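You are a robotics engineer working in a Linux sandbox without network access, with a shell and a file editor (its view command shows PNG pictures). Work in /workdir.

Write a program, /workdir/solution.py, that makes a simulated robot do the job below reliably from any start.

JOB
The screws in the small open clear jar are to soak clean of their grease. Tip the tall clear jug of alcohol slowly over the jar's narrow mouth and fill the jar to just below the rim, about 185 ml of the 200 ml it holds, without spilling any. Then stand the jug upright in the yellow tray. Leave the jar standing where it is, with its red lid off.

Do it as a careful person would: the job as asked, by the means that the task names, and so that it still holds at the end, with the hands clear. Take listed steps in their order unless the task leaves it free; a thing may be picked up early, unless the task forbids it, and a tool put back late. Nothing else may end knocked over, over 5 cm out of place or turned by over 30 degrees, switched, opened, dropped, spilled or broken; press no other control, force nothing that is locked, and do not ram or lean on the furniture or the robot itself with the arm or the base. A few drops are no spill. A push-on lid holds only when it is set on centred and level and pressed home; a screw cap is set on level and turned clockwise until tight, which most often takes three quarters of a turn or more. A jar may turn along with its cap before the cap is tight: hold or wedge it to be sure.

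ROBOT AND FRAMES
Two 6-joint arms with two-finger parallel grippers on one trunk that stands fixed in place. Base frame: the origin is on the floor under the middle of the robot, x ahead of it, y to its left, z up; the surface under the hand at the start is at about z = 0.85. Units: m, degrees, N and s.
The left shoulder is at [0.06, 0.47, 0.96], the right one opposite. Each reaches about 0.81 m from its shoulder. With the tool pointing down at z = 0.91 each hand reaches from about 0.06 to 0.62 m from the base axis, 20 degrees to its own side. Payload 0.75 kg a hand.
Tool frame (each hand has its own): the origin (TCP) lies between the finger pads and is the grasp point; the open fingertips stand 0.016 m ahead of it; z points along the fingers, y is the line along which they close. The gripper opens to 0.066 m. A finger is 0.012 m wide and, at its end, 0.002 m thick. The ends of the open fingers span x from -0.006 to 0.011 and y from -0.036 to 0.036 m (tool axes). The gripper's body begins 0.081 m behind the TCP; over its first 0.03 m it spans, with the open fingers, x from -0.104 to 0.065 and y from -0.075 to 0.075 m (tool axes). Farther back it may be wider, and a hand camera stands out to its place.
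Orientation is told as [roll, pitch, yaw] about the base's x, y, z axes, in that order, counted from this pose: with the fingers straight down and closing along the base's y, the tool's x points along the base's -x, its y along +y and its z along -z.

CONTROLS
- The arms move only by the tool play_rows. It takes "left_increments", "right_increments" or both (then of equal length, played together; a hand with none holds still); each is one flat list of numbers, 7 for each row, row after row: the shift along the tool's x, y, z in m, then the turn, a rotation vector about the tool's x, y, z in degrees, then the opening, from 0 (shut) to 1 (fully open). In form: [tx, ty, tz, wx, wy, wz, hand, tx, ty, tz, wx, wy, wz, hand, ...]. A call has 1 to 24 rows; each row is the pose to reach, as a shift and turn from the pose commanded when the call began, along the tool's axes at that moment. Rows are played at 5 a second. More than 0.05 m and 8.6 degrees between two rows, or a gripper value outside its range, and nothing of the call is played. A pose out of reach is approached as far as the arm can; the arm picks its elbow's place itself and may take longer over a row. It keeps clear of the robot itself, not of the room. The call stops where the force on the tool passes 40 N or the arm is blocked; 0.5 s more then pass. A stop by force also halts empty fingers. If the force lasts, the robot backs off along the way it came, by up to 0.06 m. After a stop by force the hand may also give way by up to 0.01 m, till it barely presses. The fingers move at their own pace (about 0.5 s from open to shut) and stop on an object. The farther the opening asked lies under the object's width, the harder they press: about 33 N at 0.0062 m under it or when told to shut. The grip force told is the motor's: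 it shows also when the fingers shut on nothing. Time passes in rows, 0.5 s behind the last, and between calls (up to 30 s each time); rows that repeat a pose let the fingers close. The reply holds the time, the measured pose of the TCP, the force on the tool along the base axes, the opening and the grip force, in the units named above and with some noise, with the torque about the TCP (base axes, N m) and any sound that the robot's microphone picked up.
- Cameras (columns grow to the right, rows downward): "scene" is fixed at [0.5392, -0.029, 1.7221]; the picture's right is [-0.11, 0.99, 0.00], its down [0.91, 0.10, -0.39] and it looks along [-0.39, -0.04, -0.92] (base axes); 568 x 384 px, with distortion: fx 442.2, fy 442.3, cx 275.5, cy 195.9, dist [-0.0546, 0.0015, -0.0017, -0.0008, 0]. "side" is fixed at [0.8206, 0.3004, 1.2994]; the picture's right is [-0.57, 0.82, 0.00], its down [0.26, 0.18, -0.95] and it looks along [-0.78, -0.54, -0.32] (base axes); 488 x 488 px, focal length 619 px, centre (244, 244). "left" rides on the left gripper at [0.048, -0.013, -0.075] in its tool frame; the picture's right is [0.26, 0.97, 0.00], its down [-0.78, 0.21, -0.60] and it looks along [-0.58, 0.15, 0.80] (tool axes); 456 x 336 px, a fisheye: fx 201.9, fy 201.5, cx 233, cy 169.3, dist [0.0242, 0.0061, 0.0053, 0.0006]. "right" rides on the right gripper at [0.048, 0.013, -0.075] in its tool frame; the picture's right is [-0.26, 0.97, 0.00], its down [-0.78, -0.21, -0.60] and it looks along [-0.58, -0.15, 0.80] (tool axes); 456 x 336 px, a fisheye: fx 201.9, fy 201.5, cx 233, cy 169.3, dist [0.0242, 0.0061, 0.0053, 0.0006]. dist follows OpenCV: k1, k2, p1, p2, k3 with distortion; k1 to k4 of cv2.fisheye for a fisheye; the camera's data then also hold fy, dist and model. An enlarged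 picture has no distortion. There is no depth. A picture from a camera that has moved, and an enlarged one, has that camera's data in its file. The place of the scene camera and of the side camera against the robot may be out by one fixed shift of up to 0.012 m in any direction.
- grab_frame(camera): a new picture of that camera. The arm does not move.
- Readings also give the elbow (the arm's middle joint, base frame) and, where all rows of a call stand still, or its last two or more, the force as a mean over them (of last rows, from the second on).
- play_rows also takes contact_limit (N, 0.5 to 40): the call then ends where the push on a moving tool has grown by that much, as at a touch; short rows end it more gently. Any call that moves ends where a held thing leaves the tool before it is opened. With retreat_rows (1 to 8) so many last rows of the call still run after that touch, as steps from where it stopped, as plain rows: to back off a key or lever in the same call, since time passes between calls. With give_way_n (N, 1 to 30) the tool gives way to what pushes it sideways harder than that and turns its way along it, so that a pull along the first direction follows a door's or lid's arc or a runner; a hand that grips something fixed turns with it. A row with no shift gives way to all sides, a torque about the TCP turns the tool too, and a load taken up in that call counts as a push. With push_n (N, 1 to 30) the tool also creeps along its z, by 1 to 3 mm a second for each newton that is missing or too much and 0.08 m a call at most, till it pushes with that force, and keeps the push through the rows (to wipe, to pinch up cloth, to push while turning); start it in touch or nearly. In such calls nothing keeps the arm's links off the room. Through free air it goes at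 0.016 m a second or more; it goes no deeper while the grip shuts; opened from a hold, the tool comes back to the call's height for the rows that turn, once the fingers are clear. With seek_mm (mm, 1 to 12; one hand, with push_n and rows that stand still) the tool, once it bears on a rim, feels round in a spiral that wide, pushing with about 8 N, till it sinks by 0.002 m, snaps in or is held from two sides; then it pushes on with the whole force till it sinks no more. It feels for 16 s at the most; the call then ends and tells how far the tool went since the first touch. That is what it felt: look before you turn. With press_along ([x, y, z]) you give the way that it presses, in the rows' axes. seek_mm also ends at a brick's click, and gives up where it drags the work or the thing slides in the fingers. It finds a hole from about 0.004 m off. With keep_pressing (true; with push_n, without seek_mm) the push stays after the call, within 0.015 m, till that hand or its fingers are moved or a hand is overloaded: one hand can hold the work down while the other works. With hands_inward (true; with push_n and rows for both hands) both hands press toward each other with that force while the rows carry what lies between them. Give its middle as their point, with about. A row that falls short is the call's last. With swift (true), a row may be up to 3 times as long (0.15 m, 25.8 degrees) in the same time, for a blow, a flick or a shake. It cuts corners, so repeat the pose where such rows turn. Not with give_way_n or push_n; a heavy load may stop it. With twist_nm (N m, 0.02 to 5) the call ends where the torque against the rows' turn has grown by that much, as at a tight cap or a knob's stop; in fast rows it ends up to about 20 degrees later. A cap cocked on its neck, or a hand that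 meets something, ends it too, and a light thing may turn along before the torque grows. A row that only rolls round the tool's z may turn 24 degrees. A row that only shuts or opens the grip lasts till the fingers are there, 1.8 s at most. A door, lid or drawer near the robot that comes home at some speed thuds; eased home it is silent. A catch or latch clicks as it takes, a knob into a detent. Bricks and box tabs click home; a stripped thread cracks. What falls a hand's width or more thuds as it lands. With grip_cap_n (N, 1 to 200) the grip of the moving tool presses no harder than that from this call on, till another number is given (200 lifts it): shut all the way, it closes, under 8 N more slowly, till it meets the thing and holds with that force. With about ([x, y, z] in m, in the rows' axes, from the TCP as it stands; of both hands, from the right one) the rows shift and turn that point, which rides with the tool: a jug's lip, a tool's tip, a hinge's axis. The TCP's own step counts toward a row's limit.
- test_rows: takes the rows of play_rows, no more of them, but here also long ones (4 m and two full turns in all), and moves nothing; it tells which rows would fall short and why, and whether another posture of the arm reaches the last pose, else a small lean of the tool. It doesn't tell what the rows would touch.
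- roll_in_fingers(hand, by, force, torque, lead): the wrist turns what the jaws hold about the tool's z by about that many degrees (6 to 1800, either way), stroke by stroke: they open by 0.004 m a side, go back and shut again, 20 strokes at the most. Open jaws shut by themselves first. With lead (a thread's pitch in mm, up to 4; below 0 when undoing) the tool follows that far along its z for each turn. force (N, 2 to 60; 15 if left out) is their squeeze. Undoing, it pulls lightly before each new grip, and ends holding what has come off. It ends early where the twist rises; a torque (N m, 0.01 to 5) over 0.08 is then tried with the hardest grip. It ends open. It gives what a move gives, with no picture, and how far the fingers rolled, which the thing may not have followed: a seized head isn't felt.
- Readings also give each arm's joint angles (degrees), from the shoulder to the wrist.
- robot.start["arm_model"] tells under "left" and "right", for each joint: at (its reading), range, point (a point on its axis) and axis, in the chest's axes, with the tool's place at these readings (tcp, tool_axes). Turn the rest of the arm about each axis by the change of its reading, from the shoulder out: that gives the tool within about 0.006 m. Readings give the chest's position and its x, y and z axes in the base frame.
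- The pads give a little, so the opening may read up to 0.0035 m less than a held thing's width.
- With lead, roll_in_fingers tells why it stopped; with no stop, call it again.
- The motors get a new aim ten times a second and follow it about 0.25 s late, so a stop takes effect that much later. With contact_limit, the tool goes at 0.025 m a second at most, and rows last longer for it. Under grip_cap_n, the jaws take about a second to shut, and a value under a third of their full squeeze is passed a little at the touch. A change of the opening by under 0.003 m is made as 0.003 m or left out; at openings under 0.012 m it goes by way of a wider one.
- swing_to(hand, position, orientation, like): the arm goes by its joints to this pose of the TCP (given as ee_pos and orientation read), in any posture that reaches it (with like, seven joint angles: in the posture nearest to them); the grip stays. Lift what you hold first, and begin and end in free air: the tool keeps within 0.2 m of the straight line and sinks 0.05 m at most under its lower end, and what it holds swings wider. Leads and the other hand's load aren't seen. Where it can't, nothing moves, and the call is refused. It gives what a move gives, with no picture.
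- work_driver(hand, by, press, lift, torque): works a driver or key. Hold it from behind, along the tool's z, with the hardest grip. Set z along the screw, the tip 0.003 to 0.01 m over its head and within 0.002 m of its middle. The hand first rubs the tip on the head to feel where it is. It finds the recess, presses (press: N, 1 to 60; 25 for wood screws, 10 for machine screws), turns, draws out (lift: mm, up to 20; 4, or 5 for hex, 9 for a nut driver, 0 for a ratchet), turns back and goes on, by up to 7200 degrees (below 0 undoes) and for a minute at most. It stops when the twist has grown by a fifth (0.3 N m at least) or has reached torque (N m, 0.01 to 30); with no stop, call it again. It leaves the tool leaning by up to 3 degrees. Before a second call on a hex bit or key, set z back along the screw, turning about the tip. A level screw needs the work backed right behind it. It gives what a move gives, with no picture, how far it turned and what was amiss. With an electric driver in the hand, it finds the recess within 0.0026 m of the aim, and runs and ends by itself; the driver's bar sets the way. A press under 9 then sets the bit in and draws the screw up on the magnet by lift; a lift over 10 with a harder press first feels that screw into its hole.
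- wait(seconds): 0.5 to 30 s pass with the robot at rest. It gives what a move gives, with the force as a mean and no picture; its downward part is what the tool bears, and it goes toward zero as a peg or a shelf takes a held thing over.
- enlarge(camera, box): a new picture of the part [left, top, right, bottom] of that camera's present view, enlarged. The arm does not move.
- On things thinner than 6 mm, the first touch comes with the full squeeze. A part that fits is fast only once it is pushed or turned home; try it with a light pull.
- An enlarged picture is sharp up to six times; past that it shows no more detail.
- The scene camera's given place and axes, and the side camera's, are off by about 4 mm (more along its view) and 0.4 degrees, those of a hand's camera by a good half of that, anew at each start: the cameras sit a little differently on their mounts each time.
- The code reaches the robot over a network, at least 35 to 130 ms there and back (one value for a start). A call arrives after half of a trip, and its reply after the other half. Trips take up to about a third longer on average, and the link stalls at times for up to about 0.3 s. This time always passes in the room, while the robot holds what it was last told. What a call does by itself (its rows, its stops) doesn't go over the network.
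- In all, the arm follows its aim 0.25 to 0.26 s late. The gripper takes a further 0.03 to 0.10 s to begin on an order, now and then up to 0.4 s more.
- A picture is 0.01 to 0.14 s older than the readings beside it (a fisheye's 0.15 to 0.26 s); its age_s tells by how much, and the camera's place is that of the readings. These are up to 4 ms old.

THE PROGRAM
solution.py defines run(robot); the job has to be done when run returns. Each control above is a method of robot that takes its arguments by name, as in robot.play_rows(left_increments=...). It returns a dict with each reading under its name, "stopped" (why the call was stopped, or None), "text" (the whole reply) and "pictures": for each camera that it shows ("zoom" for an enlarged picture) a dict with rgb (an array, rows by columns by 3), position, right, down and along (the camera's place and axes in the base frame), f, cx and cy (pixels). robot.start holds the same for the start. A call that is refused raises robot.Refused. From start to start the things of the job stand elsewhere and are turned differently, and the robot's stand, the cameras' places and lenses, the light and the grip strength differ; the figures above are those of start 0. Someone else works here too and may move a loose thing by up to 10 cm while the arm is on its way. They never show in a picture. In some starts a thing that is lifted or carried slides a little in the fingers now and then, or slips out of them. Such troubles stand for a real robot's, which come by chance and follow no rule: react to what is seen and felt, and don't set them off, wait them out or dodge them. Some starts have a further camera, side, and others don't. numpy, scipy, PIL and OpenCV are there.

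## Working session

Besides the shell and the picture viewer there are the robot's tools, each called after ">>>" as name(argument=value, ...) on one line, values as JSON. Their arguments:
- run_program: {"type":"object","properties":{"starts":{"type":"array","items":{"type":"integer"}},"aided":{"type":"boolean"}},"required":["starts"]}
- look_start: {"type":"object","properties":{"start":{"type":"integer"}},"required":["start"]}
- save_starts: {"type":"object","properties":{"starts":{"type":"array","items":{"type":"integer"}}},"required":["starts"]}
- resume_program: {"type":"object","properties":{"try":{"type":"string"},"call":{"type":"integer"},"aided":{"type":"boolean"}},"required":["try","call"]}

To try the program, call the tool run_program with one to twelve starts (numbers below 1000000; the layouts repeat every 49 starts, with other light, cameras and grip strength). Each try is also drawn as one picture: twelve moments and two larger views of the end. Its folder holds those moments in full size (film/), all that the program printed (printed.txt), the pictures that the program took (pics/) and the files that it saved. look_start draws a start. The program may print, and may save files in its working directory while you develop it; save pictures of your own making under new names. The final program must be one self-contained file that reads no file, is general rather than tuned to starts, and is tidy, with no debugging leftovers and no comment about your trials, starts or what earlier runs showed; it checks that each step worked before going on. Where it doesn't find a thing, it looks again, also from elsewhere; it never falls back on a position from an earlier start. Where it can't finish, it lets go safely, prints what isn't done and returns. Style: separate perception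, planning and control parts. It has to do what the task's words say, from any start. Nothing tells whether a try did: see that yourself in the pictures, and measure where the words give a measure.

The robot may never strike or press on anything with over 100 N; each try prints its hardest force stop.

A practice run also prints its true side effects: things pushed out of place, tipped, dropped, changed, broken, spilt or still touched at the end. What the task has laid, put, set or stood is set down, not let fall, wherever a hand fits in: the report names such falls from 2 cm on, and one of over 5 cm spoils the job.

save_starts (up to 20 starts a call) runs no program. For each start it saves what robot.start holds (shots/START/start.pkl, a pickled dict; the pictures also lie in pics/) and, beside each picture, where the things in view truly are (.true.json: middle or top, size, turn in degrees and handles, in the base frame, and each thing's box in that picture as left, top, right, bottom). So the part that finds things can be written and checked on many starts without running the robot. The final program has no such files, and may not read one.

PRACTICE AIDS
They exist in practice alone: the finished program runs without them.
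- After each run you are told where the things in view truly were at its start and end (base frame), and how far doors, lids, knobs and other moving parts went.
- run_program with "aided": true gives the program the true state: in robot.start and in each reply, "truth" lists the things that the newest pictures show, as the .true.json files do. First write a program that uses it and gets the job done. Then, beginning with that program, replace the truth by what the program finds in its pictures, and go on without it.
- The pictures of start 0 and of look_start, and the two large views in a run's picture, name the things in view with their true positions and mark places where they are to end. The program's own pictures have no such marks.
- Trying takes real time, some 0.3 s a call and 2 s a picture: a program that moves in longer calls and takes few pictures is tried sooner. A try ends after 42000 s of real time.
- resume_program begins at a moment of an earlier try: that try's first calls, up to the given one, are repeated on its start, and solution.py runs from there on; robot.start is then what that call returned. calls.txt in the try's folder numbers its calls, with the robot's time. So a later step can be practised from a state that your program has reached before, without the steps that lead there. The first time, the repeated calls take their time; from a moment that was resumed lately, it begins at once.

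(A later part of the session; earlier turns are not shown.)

View /workdir/my/m1.png

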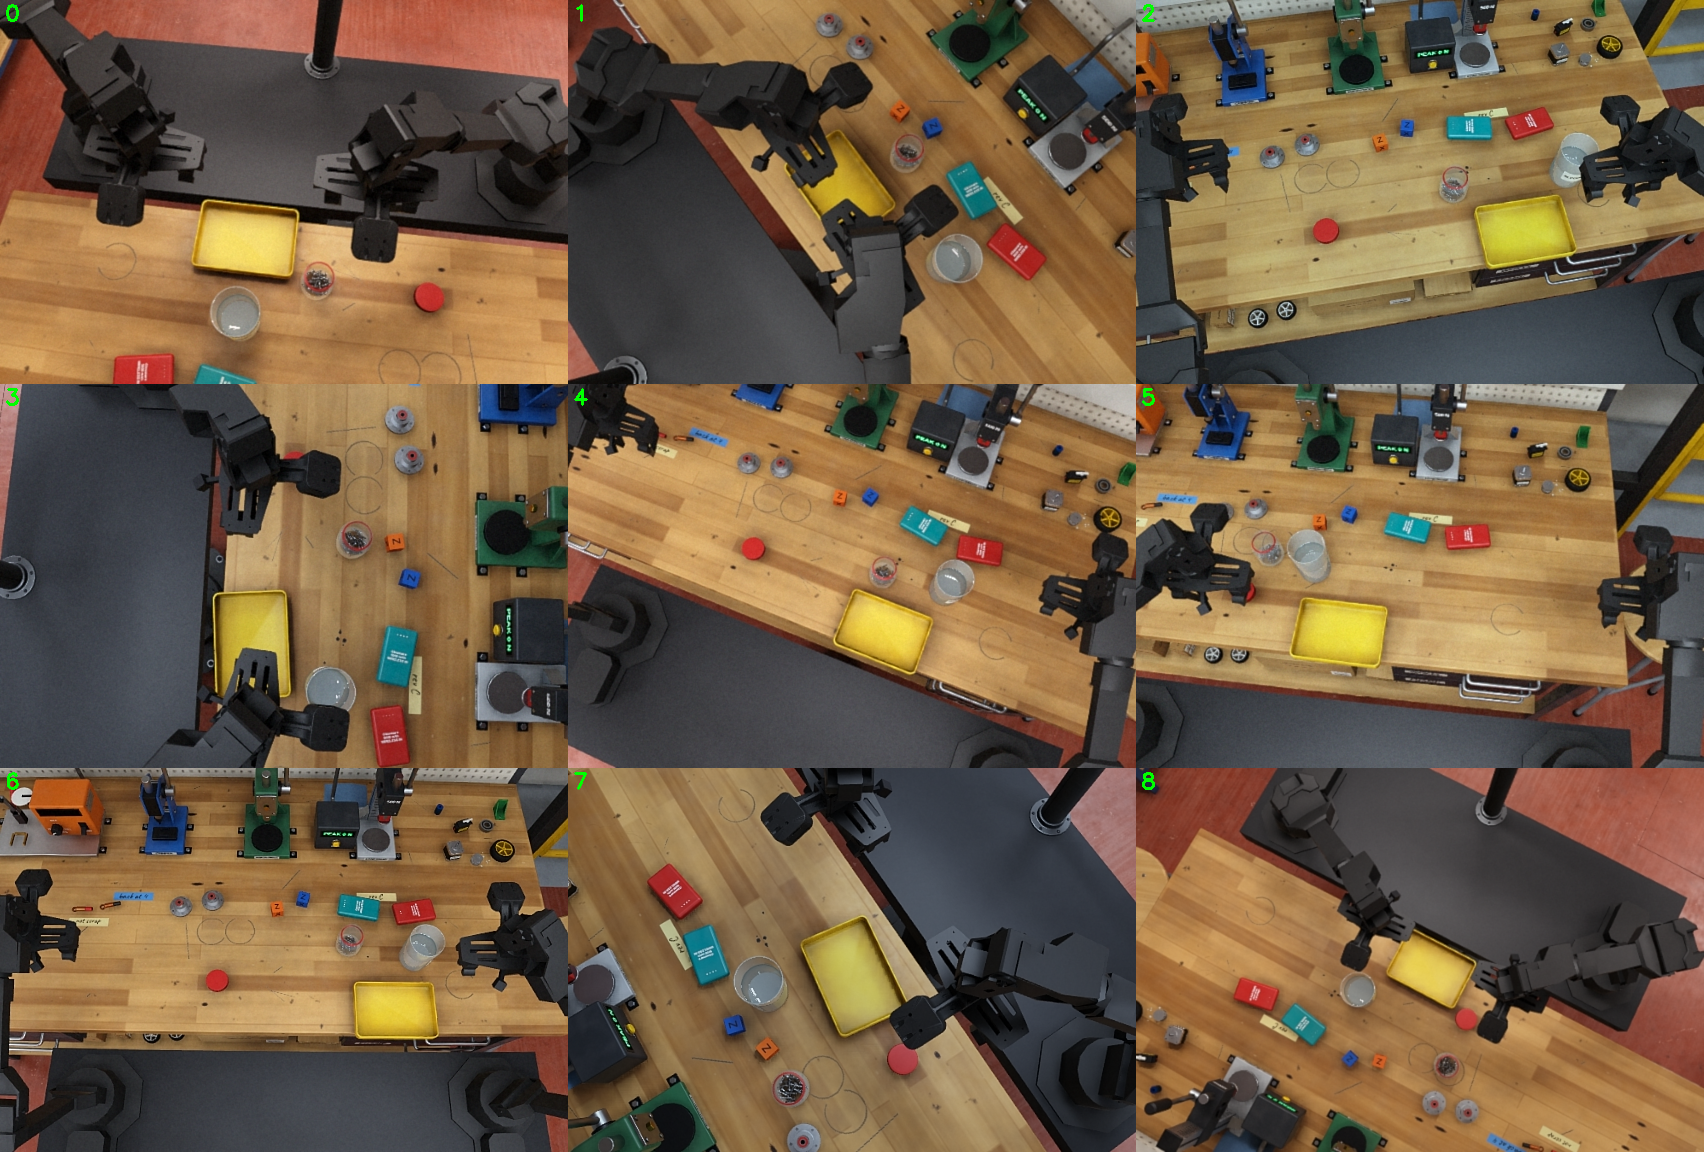

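View /workdir/my/m2.png

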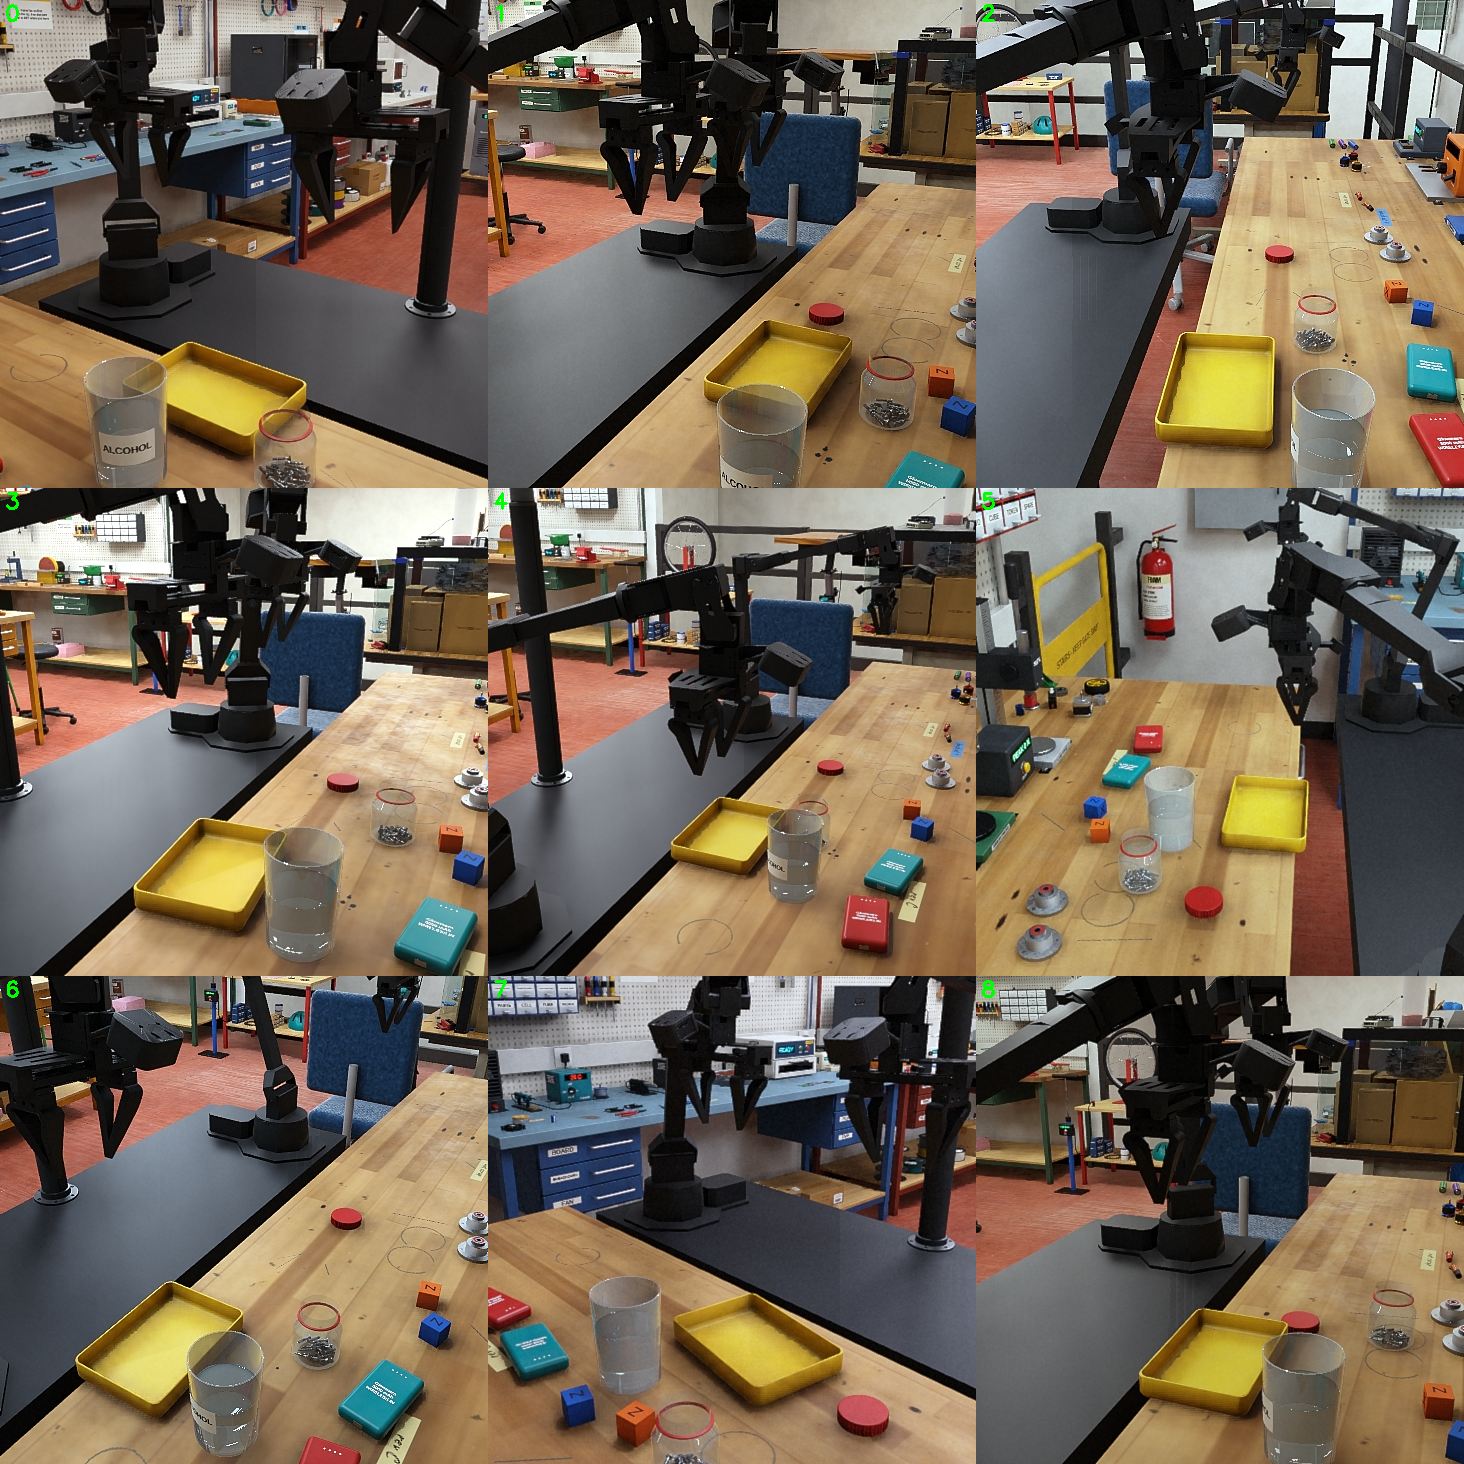

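```bash
cd /workdir; cat > solution.py <<'E'
import numpy as np, pickle
def run(robot):
    s=robot.start
    out=[]
    for cam in ('side','scene'):
        p=s['pictures'][cam]
        for t in s['truth']:
            if t['name'] in('alcohol jug','screw jar'):
                d=np.array(t['centre'])-p['position']
                u=p['cx']+p['f']*d@p['right']/(d@p['along']);v=p['cy']+p['f']*d@p['down']/(d@p['along'])
                h=0.09*p['f']/(d@p['along'])
                try:
                    r=robot.enlarge(camera=cam,box=[int(u-h),int(v-h),int(u+h),int(v+h)])
                    print(r['text']); out.append(r)
                    print({k:(v if k!='rgb' else v.shape) for k,v in r['pictures']['zoom'].items()})
                except robot.Refused as e: print('refused',e)
    print(s['truth'])
    pickle.dump(out,open('out.pkl','wb'))
    print([a for a in dir(robot)])
E
```

```text
(no output)
```

>>> run_program(starts=[6], aided=true)

```text
start 6: the program ran to its end; ended at 0 s after 4 calls; force stops 0; side effects: none; picture: runs/003_start6/film.png
truly, at the start (base frame, m): alcohol jug middle [0.42, -0.307, 0.91], turned -24.0 degrees; screw jar middle [0.453, -0.137, 0.891], turned -153.0 degrees; kitting tray floor top [0.275, -0.243, 0.853], turned -90.0 degrees; kitting tray middle [0.275, -0.243, 0.865], turned -90.0 degrees; cable lug middle [0.562, 0.505, 0.856], turned -78.0 degrees; lid middle [0.35, 0.2, 0.857], turned -90.0 degrees; cable lug middle [0.55, 0.58, 0.856], turned -90.0 degrees; hub bearing middle [0.56, 0.31, 0.875], slid to 0.0 (shut 0.0, open 0.006); power bank middle [0.55, -0.32, 0.86], turned 10.0 degrees; wheel hub middle [0.56, 0.31, 0.861], turned -90.0 degrees
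truly, at the end (base frame, m): alcohol jug middle [0.42, -0.307, 0.91], turned -24.0 degrees; screw jar middle [0.453, -0.137, 0.891], turned -153.0 degrees; kitting tray floor top [0.275, -0.243, 0.853], turned -90.0 degrees; kitting tray middle [0.275, -0.243, 0.865], turned -90.0 degrees; cable lug middle [0.562, 0.505, 0.856], turned -78.0 degrees; lid middle [0.35, 0.2, 0.857], turned -90.0 degrees; cable lug middle [0.55, 0.58, 0.856], turned -90.0 degrees; hub bearing middle [0.56, 0.31, 0.875], slid to 0.0 (shut 0.0, open 0.006); power bank middle [0.55, -0.32, 0.86], turned 10.0 degrees; wheel hub middle [0.56, 0.31, 0.861], turned -90.0 degrees
truly, parts that move: hub bearing slides from 0 (shut) to 6 (open) mm: 0 at the start, 0 to 0 on the way, 0 at the end
 'f': 2084.3, 'cx': -35.9, 'cy': -166.9, 'age_s': 0.069, 'rgb': (488, 488, 3)}
5.19 times; it has an f, cx and cy of its own
{'position': array([-0.004 ,  0.0617,  1.9311]), 'right': array([ 0.0068, -1.    ,  0.    ]), 'down': array([-0.9401, -0.0064, -0.3408]), 'along': array([ 0.3408,  0.0023, -0.9401]), 'f': 2316.8, 'cx': -500.9, 'cy': 297.5, 'age_s': 0.078, 'rgb': (383, 568, 3)}
5.37 times; it has an f, cx and cy of its own
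{'position': array([-0.004 ,  0.0617,  1.9311]), 'right': array([ 0.0068, -1.    ,  0.    ]), 'down': array([-0.9401, -0.0064, -0.3408]), 'along': array([ 0.3408,  0.0023, -0.9401]), 'f': 2400.4, 'cx': -142.0, 'cy': 349.7, 'age_s': 0.101, 'rgb': (383, 568, 3)}
[{'name': 'alcohol jug', 'centre': [0.42, -0.307, 0.91], 'size': [0.084, 0.082, 0.12], 'yaw': -24.0, 'tilt': 0, 'foot_top_z': [0.85, 0.97]}, {'name': 'screw jar', 'centre': [0.453, -0.137, 0.891], 'size': [0.066, 0.066, 0.083], 'yaw': -153.0, 'tilt': 0, 'foot_top_z': [0.85, 0.933]}, {'name': 'kitting tray floor', 'top': [0.275, -0.243, 0.853], 'size': [0.176, 0.116], 'yaw': -90.0}, {'name': 'kitting tray', 'centre': [0.275, -0.243, 0.865], 'size': [0.2, 0.14, 0.03], 'yaw': -90.0, 'tilt': 0, 'foot_top_z': [0.85, 0.88]}, {'name': 'cable lug', 'centre': [0.562, 0.505, 0.856], 'size': [0.056, 0.013, 0.012], 'yaw': -78.0, 'tilt': 0, 'foot_top_z': [0.85, 0.862]}, {'name': 'lid', 'centre': [0.35, 0.2, 0.857], 'size': [0.056, 0.056, 0.015], 'yaw': -90.0, 'tilt': 0, 'foot_top_z': [0.85, 0.865]}, {'name': 'cable lug', 'centre': [0.55, 0.58, 0.856], 'size': [0.056, 0.013, 0.012], 'yaw': -90.0, 'tilt': 0, 'foot_top_z': [0.85, 0.862]}, {'name': 'hub bearing', 'centre': [0.56, 0.31, 0.875], 'moves': 'slides', 'axis': [0.0, 0.0, -1.0], 'now': 0.0, 'shut_open': [0.0, 0.006]}, {'name': 'power bank', 'centre': [0.55, -0.32, 0.86], 'size': [0.062, 0.11, 0.02], 'yaw': 10.0, 'tilt': 0, 'foot_top_z': [0.85, 0.87]}, {'name': 'wheel hub', 'centre': [0.56, 0.31, 0.861], 'size': [0.06, 0.06, 0.022], 'yaw': -90.0, 'tilt': 0, 'foot_top_z': [0.85, 0.872]}]
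['Refused', '__class__', '__delattr__', '__dict__', '__dir__', '__doc__', '__eq__', '__firstlineno__', '__format__', '__ge__', '__getattr__', '__getattribute__', '__getstate__', '__gt__', '__hash__', '__init__', '__init_subclass__', '__le__', '__lt__', '__module__', '__ne__', '__new__', '__reduce__', '__reduce_ex__', '__repr__', '__setattr__', '__sizeof__', '__static_attributes__', '__str__', '__subclasshook__', '__weakref__', '_answer', '_n', 'start']
```

```bash
cd /workdir; ls -R runs/003_start6 | head -40; cat runs/003_start6/calls.txt; python3 - <<'E'
import cv2,glob,numpy as np
fs=sorted(glob.glob('/workdir/runs/003_start6/pics/*zoom*.png'))
print(fs)
ims=[cv2.imread(f) for f in fs]
a=cv2.resize(ims[0],None,fx=1.6,fy=1.6,interpolation=cv2.INTER_CUBIC);b=cv2.resize(ims[1],None,fx=1.6,fy=1.6,interpolation=cv2.INTER_CUBIC)
top=np.hstack([a,b]);bot=np.hstack(ims[2:4]);bot=cv2.resize(bot,(top.shape[1],int(bot.shape[0]*top.shape[1]/bot.shape[1])))
cv2.imwrite('/workdir/my/a.png',np.vstack([top,bot]))
E
```

```text
runs/003_start6:
calls.txt
film
film.png
out.pkl
pics
printed.txt
solution.py

runs/003_start6/film:
00_0s.png
01_0s.png
02_0s.png
03_0s.png
04_0s.png
05_0s.png
06_0s.png
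07_0s.png
08_0s.png
09_0s.png
10_0s.png
11_0s.png

runs/003_start6/pics:
000_left.json
000_left.png
000_right.json
000_right.png
000_scene.json
000_scene.png
000_side.json
000_side.png
001_zoom.json
001_zoom.png
002_zoom.json
002_zoom.png
003_zoom.json
003_zoom.png
1 0.2 s enlarge
2 0.2 s enlarge
3 0.3 s enlarge
['/workdir/runs/003_start6/pics/001_zoom.png', '/workdir/runs/003_start6/pics/002_zoom.png', '/workdir/runs/003_start6/pics/003_zoom.png']Traceback (most recent call last):
  File "<stdin>", line 6, in <module>
    return _nx.concatenate(arrs, 1, dtype=dtype, casting=casting)
           ~~~~~~~~~~~~~~~^^^^^^^^^^^^^^^^^^^^^^^^^^^^^^^^^^^^^^^
ValueError: all the input array dimensions except for the concatenation axis must match exactly, but along dimension 0, the array at index 0 has size 781 and the array at index 1 has size 613
```

View /workdir/my/a.png

```text
The path /workdir/my/a.png does not exist. Please provide a valid path.
```

```bash
cd /workdir; head -c 600 runs/003_start6/printed.txt; cat > tools/tile.py <<'E'
import cv2,sys,numpy as np,os
def tile(ims,n,W=None,labels=None):
    if W is None: W=max(i.shape[1] for i in ims)
    ims=[cv2.resize(i,(W,int(round(i.shape[0]*W/i.shape[1]))),interpolation=cv2.INTER_CUBIC if W>i.shape[1] else cv2.INTER_AREA) for i in ims]
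    if labels:
        for i,l in zip(ims,labels): cv2.putText(i,str(l),(4,16),0,0.5,(0,255,0),1,cv2.LINE_AA)
    rows=[]
    for r in range(0,len(ims),n):
        g=ims[r:r+n];H=max(i.shape[0] for i in g)
        M=np.zeros((H,n*W,3),np.uint8)
        for k,i in enumerate(g): M[:i.shape[0],k*W:(k+1)*W]=i
        rows.append(M)
    return np.vstack(rows)
if __name__=='__main__':
    out,n,W=sys.argv[1],int(sys.argv[2]),int(sys.argv[3])
    fs=sys.argv[4:]
    cv2.imwrite(out,tile([cv2.imread(f) for f in fs],n,W,[os.path.basename(f)[:-4] for f in fs]))
E
python3 tools/tile.py my/a.png 2 800 runs/003_start6/pics/*zoom.png
```

```text
refused 504 is not a number from 0 to 488
3.59 times; it has an f, cx and cy of its own
{'position': array([ 0.6713, -0.6803,  1.4284]), 'right': array([0.8463, 0.5326, 0.    ]), 'down': array([ 0.2806, -0.4458, -0.85  ]), 'along': array([-0.4528,  0.7194, -0.5268]), 'f': 2084.3, 'cx': -35.9, 'cy': -166.9, 'age_s': 0.069, 'rgb': (488, 488, 3)}
5.19 times; it has an f, cx and cy of its own
{'position': array([-0.004 ,  0.0617,  1.9311]), 'right': array([ 0.0068, -1.    ,  0.    ]), 'down': array([-0.9401, -0.0064, -0.3408]), 'along': array([ 0.3408,  0.0023, -0.9401]), 'f': 2316.8, 'cx': -500.9
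```

View /workdir/my/a.png

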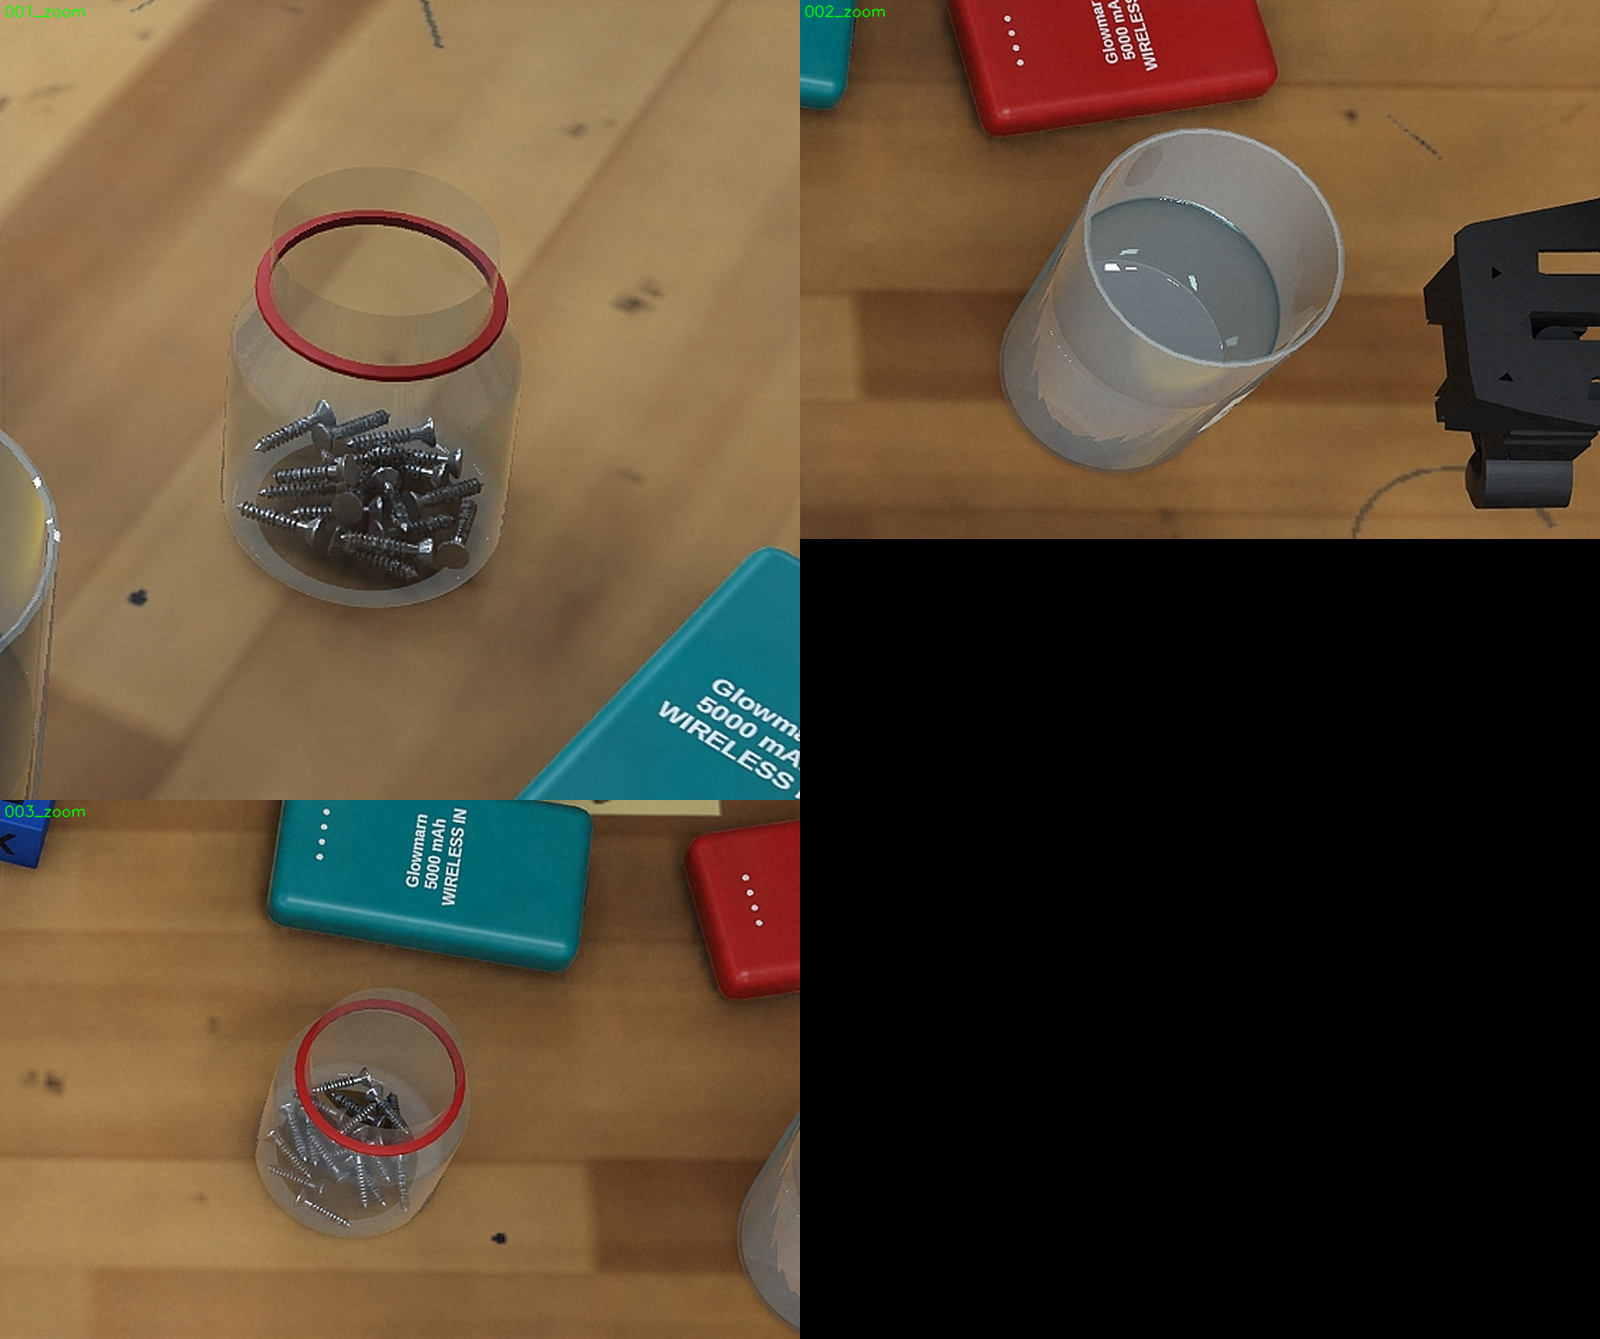

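```bash
cd /workdir; mkdir -p exp; cat > exp/base.py <<'E'
import numpy as np, pickle, time
from scipy.spatial.transform import Rotation as Rot
np.set_printoptions(precision=4,suppress=True,linewidth=160)
R0=np.diag([-1.,1,-1]); UP=np.array([0,0,1.])
def unit(v): v=np.asarray(v,float); return v/np.linalg.norm(v)
def rot(axis,deg): return Rot.from_rotvec(unit(axis)*np.radians(deg)).as_matrix()
def pose(R,p):
    T=np.eye(4);T[:3,:3]=R;T[:3,3]=p;return T
def inv(T): return pose(T[:3,:3].T,-T[:3,:3].T@T[:3,3])
def from_rpy(o): return Rot.from_euler('xyz',o,degrees=True).as_matrix()@R0
def to_rpy(R): return Rot.from_matrix(R@R0).as_euler('xyz',degrees=True)
def interp(A,B,s):
    w=Rot.from_matrix(A[:3,:3].T@B[:3,:3]).as_rotvec()
    return pose(A[:3,:3]@Rot.from_rotvec(w*s).as_matrix(),A[:3,3]+(B[:3,3]-A[:3,3])*s)
def gap(A,B): return np.linalg.norm(A[:3,3]-B[:3,3]),np.degrees(Rot.from_matrix(A[:3,:3].T@B[:3,:3]).magnitude())
class Hand:
    def __init__(s,robot,name):
        s.robot=robot;s.name=name;s.r=robot.start;s.cmd=s.read();s.open=1.0
    def read(s): return pose(from_rpy(s.r[s.name+'_orientation']),s.r[s.name+'_ee_pos'])
    def play(s,poses,opening=None,**kw):
        if opening is not None: s.open=opening
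        rows=[]
        for T in poses:
            D=inv(s.cmd)@T
            rows+=list(D[:3,3])+list(np.degrees(Rot.from_matrix(D[:3,:3]).as_rotvec()))+[s.open]
        s.r=s.robot.play_rows(**{s.name+'_increments':[float(a) for a in rows]},**kw)
        if s.r['stopped']: print('STOP',s.r['stopped']); s.cmd=s.read()
        else: s.cmd=poses[-1]
        return s.r
    def move(s,T,v=0.1,w=25,opening=None,**kw):
        d,a=gap(s.cmd,T);n=max(2,int(np.ceil(max(d/v,a/w)*5*1.5)))
        A=s.cmd.copy()
        P=[interp(A,T,0.5-0.5*np.cos(np.pi*(k+1)/n)) for k in range(n)]
        for i in range(0,n,24):
            r=s.play(P[i:i+24],opening,**kw)
            if r['stopped']:break
        return r
    def swing(s,T,**kw):
        s.r=s.robot.swing_to(hand=s.name,position=[float(a) for a in T[:3,3]],orientation=[float(a) for a in to_rpy(T[:3,:3])],**kw)
        s.cmd=T.copy();return s.r
    def say(s,tag):
        r=s.r;n=s.name;T=s.read();D=T[:3,3]-s.cmd[:3,3];w=np.degrees(Rot.from_matrix(T[:3,:3]@s.cmd[:3,:3].T).as_rotvec())
        print(f"[{tag}] t={r['t']} p={T[:3,3]} lag={np.round(D*1000,1)} {np.round(w,1)} F={r[n+'_contact_force']} gap={r[n+'_finger_gap']} g={r[n+'_grasp_force']} q={r[n+'_joint angles']}")
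def thing(r,name):
    for t in r.get('truth',[]):
        if t['name']==name: return t
def project(p,X):
    d=np.asarray(X,float)-p['position'];x,y,z=d@p['right'],d@p['down'],d@p['along']
    if p.get('model')=='fisheye':
        r=np.hypot(x,y)+1e-12;th=np.arctan2(r,z);k=p['dist'];td=th*(1+k[0]*th**2+k[1]*th**4+k[2]*th**6+k[3]*th**8)
        return np.stack([p['cx']+p['f']*td*x/r,p['cy']+p['fy']*td*y/r],-1)
    x,y=x/z,y/z
    if 'dist' in p:
        k1,k2,p1,p2,k3=p['dist'];r2=x*x+y*y;g=1+k1*r2+k2*r2**2+k3*r2**3
        x,y=x*g+2*p1*x*y+p2*(r2+2*x*x),y*g+p1*(r2+2*y*y)+2*p2*x*y
    return np.stack([p['cx']+p['f']*x,p['cy']+p.get('fy',p['f'])*y],-1)
def zoom(robot,cam,p,X,half):
    u,v=project(p,X);h=half*p['f']/np.linalg.norm(np.array(X)-p['position']);H,W=p['rgb'].shape[:2]
    hx=h*W/H
    u=np.clip(u,hx,W-hx);v=np.clip(v,h,H-h)
    return robot.enlarge(camera=cam,box=[int(max(0,u-hx)),int(max(0,v-h)),int(min(W,u+hx)),int(min(H,v+h))])
def grasp_pose(c,heading,side,lean,depth=0.012,taper=3.0):
    """c: rim centre; heading: azimuth of tangent; side +1: jug on tool +y"""
    t=np.array([np.cos(heading),np.sin(heading),0]);y=np.cross(UP,t);n=-side*y
    z=-UP*np.cos(np.radians(lean))+t*np.sin(np.radians(lean))
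    R=np.column_stack([np.cross(y,z),y,z])
    R=rot(np.cross(UP,n),taper)@R
    return pose(R,np.array(c)+n*(0.040-depth*0.05)-UP*depth)
def shifted(T,d):
    T=T.copy();T[:3,3]+=d;return T
E
cat > exp/e1.py <<'E'
def run(robot):
    s=robot.start
    jug=np.array(thing(s,'alcohol jug')['centre']);jar=np.array(thing(s,'screw jar')['centre'])
    H=Hand(robot,'right')
    sh=np.array([0.06,-0.47,0.96]);hd=np.arctan2(*(jug-sh)[1::-1])
    G=grasp_pose(jug+[0,0,0.06],hd,-1,30)
    r=H.move(shifted(G,[0,0,0.07]),v=0.15,w=25);H.say('above');print(r['text']);print(r.keys(),list(r['pictures']))
    r=robot.grab_frame(camera='right');print(r['text'],r.keys())
    H.move(G);H.say('at')
    robot.grab_frame(camera='right');p=robot.grab_frame(camera='side')['pictures']['side'];r=zoom(robot,'side',p,jug+[0,0,0.05],0.1);print(thing(r,'alcohol jug'))
    H.play([H.cmd]*6,0.0);H.say('shut')
    robot.grab_frame(camera='right');r=zoom(robot,'side',p,jug+[0,0,0.05],0.1);print(thing(r,'alcohol jug'))
    H.move(shifted(G,[0,0,0.06]),v=0.05);H.say('lift')
    robot.grab_frame(camera='right');r=zoom(robot,'side',p,jug+[0,0,0.1],0.1);print(thing(r,'alcohol jug'))
    H.r=robot.wait(seconds=5);H.say('wait')
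    r=robot.grab_frame(camera='right');print(thing(r,'alcohol jug'))
E
cat exp/base.py exp/e1.py > solution.py
```

```text
(no output)
```

>>> run_program(starts=[0], aided=true)

```text
start 0: the program ran to its end; ended at 17 s after 14 calls; force stops 0; side effects: alcohol jug is still touched; picture: runs/004_start0/film.png
truly, at the start (base frame, m): alcohol jug middle [0.435, -0.108, 0.91], turned 132.0 degrees; screw jar middle [0.347, 0.03, 0.891], turned -93.0 degrees; kitting tray floor top [0.275, -0.119, 0.853], turned -90.0 degrees; kitting tray middle [0.275, -0.119, 0.865], turned -90.0 degrees; lid middle [0.35, 0.25, 0.857], turned -90.0 degrees; test cube middle [0.55, 0.1, 0.865], turned -80.0 degrees; power bank middle [0.55, -0.27, 0.86], turned 10.0 degrees; test cube middle [0.58, 0.03, 0.865], turned -105.0 degrees; power bank middle [0.56, -0.12, 0.86], turned -10.0 degrees; battery drawer middle [0.39, -0.321, 0.743], slid to 0.0 (shut 0.0, open 0.32); hub bearing middle [0.58, 0.275, 0.875], slid to 0.0 (shut 0.0, open 0.006)
truly, at the end (base frame, m): alcohol jug middle [0.432, -0.116, 0.94], turned 124.0 degrees; screw jar middle [0.347, 0.03, 0.891], turned -93.0 degrees; kitting tray floor top [0.275, -0.119, 0.853], turned -90.0 degrees; kitting tray middle [0.275, -0.119, 0.865], turned -90.0 degrees; power bank middle [0.56, -0.12, 0.86], turned -10.0 degrees; test cube middle [0.58, 0.03, 0.865], turned -105.0 degrees; test cube middle [0.55, 0.1, 0.865], turned -80.0 degrees; power bank middle [0.55, -0.27, 0.86], turned 10.0 degrees; lid middle [0.35, 0.25, 0.857], turned -90.0 degrees; battery drawer middle [0.39, -0.321, 0.743], slid to 0.0 (shut 0.0, open 0.32); load stand zero button middle [0.743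, -0.063, 0.886], slid to -0.0 (shut 0.0, open 0.003); load stand ram middle [0.77, -0.18, 1.03], slid to -0.0 (shut 0.0, open 0.06); hub bearing middle [0.58, 0.275, 0.875], slid to 0.0 (shut 0.0, open 0.006); wheel hub middle [0.58, 0.275, 0.861], turned -90.0 degrees; arbor press ram middle [0.77, 0.13, 1.041], slid to -0.0 (shut 0.0, open 0.06); load stand lever middle [0.796, -0.223, 1.155], turned to -0.0 degrees (shut 0.0, open 75.0)
truly, parts that move: battery drawer slides from 0 (shut) to 320 (open) mm: 0 at the start, 0 to 0 on the way, 0 at the end; hub bearing slides from 0 (shut) to 6 (open) mm: 0 at the start, 0 to 0 on the way, 0 at the end; load stand zero button slides from 0 (shut) to 3 (open) mm: -0 at the start, -0 to -0 on the way, -0 at the end; load stand ram slides from 0 (shut) to 60 (open) mm: -0 at the start, -0 to -0 on the way, -0 at the end; arbor press ram slides from 0 (shut) to 60 (open) mm: -0 at the start, -0 to -0 on the way, -0 at the end; load stand lever turns from 0 (shut) to 75 (open) degrees: -0 at the start, -0 to -0 on the way, -0 at the end
.7, -7.5, 54.3, 8.9]
t: 4.0
left_ee_pos: [0.2827, 0.0667, 1.1405]
left_orientation: [0.7, 0.3, 0.0]
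left_contact_force: [-7.4, 14.9, -12.1]
left_torque: [-0.26, -0.08, -0.07]
left_finger_gap: 0.066
left_grasp_force: 0.0
left_joint angles: [61.1, 31.2, 0.0, 27.8, -0.1, 121.8, 61.0]
left_elbow: [0.1599, 0.289, 1.186]
right_ee_pos: [0.4058, -0.0806, 1.0306]
right_orientation: [-3.5, -29.7, 45.5]
right_contact_force: [-5.7, -5.4, 0.3]
right_torque: [-0.43, 0.23, -0.11]
right_finger_gap: 0.066
right_grasp_force: 0.0
right_joint angles: [50.7, 13.0, 0.0, 83.7, -7.5, 54.3, 8.9]
right_elbow: [0.139, -0.3729, 1.239]
right joints allow a turn about the tool's z of: [160.0, -180.0]
chest position: [0.0001, -0.0, 0.9601]
chest axes: [[1.0, 0.0, 0.0], [0.0, 1.0, 0.0], [0.0, 0.0, 1.0]]
dict_keys(['stopped', 'text', 't', 'left_ee_pos', 'left_orientation', 'left_contact_force', 'left_torque', 'left_finger_gap', 'left_grasp_force', 'left_joint angles', 'left_elbow', 'right_ee_pos', 'right_orientation', 'right_contact_force', 'right_torque', 'right_finger_gap', 'right_grasp_force', 'right_joint angles', 'right_elbow', "right joints allow a turn about the tool's z of", 'chest position', 'chest axes', 'truth', 'pictures']) []
taken dict_keys(['stopped', 'text', 'taken', 'truth', 'pictures'])
[at] t=5.8 p=[ 0.4071 -0.0788  0.9649] lag=[-0.5  0.9  6.9] [ 0.2 -0.1 -0.1] F=[1.4, 1.8, 7.2] gap=0.066 g=0.1 q=[50.7, 15.9, 0.0, 92.6, -8.9, 42.1, 11.1]
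{'name': 'alcohol jug', 'centre': [0.435, -0.108, 0.91], 'size': [0.084, 0.082, 0.12], 'yaw': 132.0, 'tilt': 0, 'foot_top_z': [0.85, 0.97]}
[shut] t=8.2 p=[ 0.4072 -0.0782  0.9647] lag=[-0.4  1.5  6.7] [ 0.3 -0.3 -0. ] F=[0.9, 1.1, 8.1] gap=0.005 g=33.2 q=[50.7, 15.9, 0.0, 92.7, -9.0, 41.7, 11.0]
{'name': 'alcohol jug', 'centre': [0.436, -0.115, 0.911], 'size': [0.084, 0.082, 0.12], 'yaw': 125.0, 'tilt': 1, 'foot_top_z': [0.85, 0.972]}
[lift] t=10.9 p=[ 0.4064 -0.0799  0.9924] lag=[ -1.2  -0.2 -25.6] [-2.   2.  -0.3] F=[-0.9, 0.8, -12.1] gap=0.005 g=33.6 q=[50.6, 15.8, 0.0, 86.2, -7.4, 51.5, 9.3]
{'name': 'alcohol jug', 'centre': [0.431, -0.117, 0.937], 'size': [0.084, 0.082, 0.12], 'yaw': 124.0, 'tilt': 2, 'foot_top_z': [0.875, 0.999]}
[wait] t=16.6 p=[ 0.4074 -0.0794  0.9954] lag=[ -0.2   0.3 -22.6] [-1.8  1.8 -0.4] F=[2.9, 4.6, -10.3] gap=0.005 g=32.7 q=[50.6, 15.6, 0.0, 86.0, -7.4, 51.6, 9.3]
{'name': 'alcohol jug', 'centre': [0.432, -0.116, 0.94], 'size': [0.084, 0.082, 0.12], 'yaw': 124.0, 'tilt': 2, 'foot_top_z': [0.878, 1.002]}
```

```bash
cd /workdir; ls runs/004_start0/pics/*.png; python3 tools/tile.py my/a.png 3 560 $(ls runs/004_start0/pics/*.png | grep -v -e 000_ -e side | head -7)
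```

```text
runs/004_start0/pics/000_left.png
runs/004_start0/pics/000_right.png
runs/004_start0/pics/000_scene.png
runs/004_start0/pics/000_side.png
runs/004_start0/pics/002_right.png
runs/004_start0/pics/005_right.png
runs/004_start0/pics/006_side.png
runs/004_start0/pics/007_zoom.png
runs/004_start0/pics/009_right.png
runs/004_start0/pics/010_zoom.png
runs/004_start0/pics/013_right.png
runs/004_start0/pics/014_zoom.png
runs/004_start0/pics/017_right.png
```

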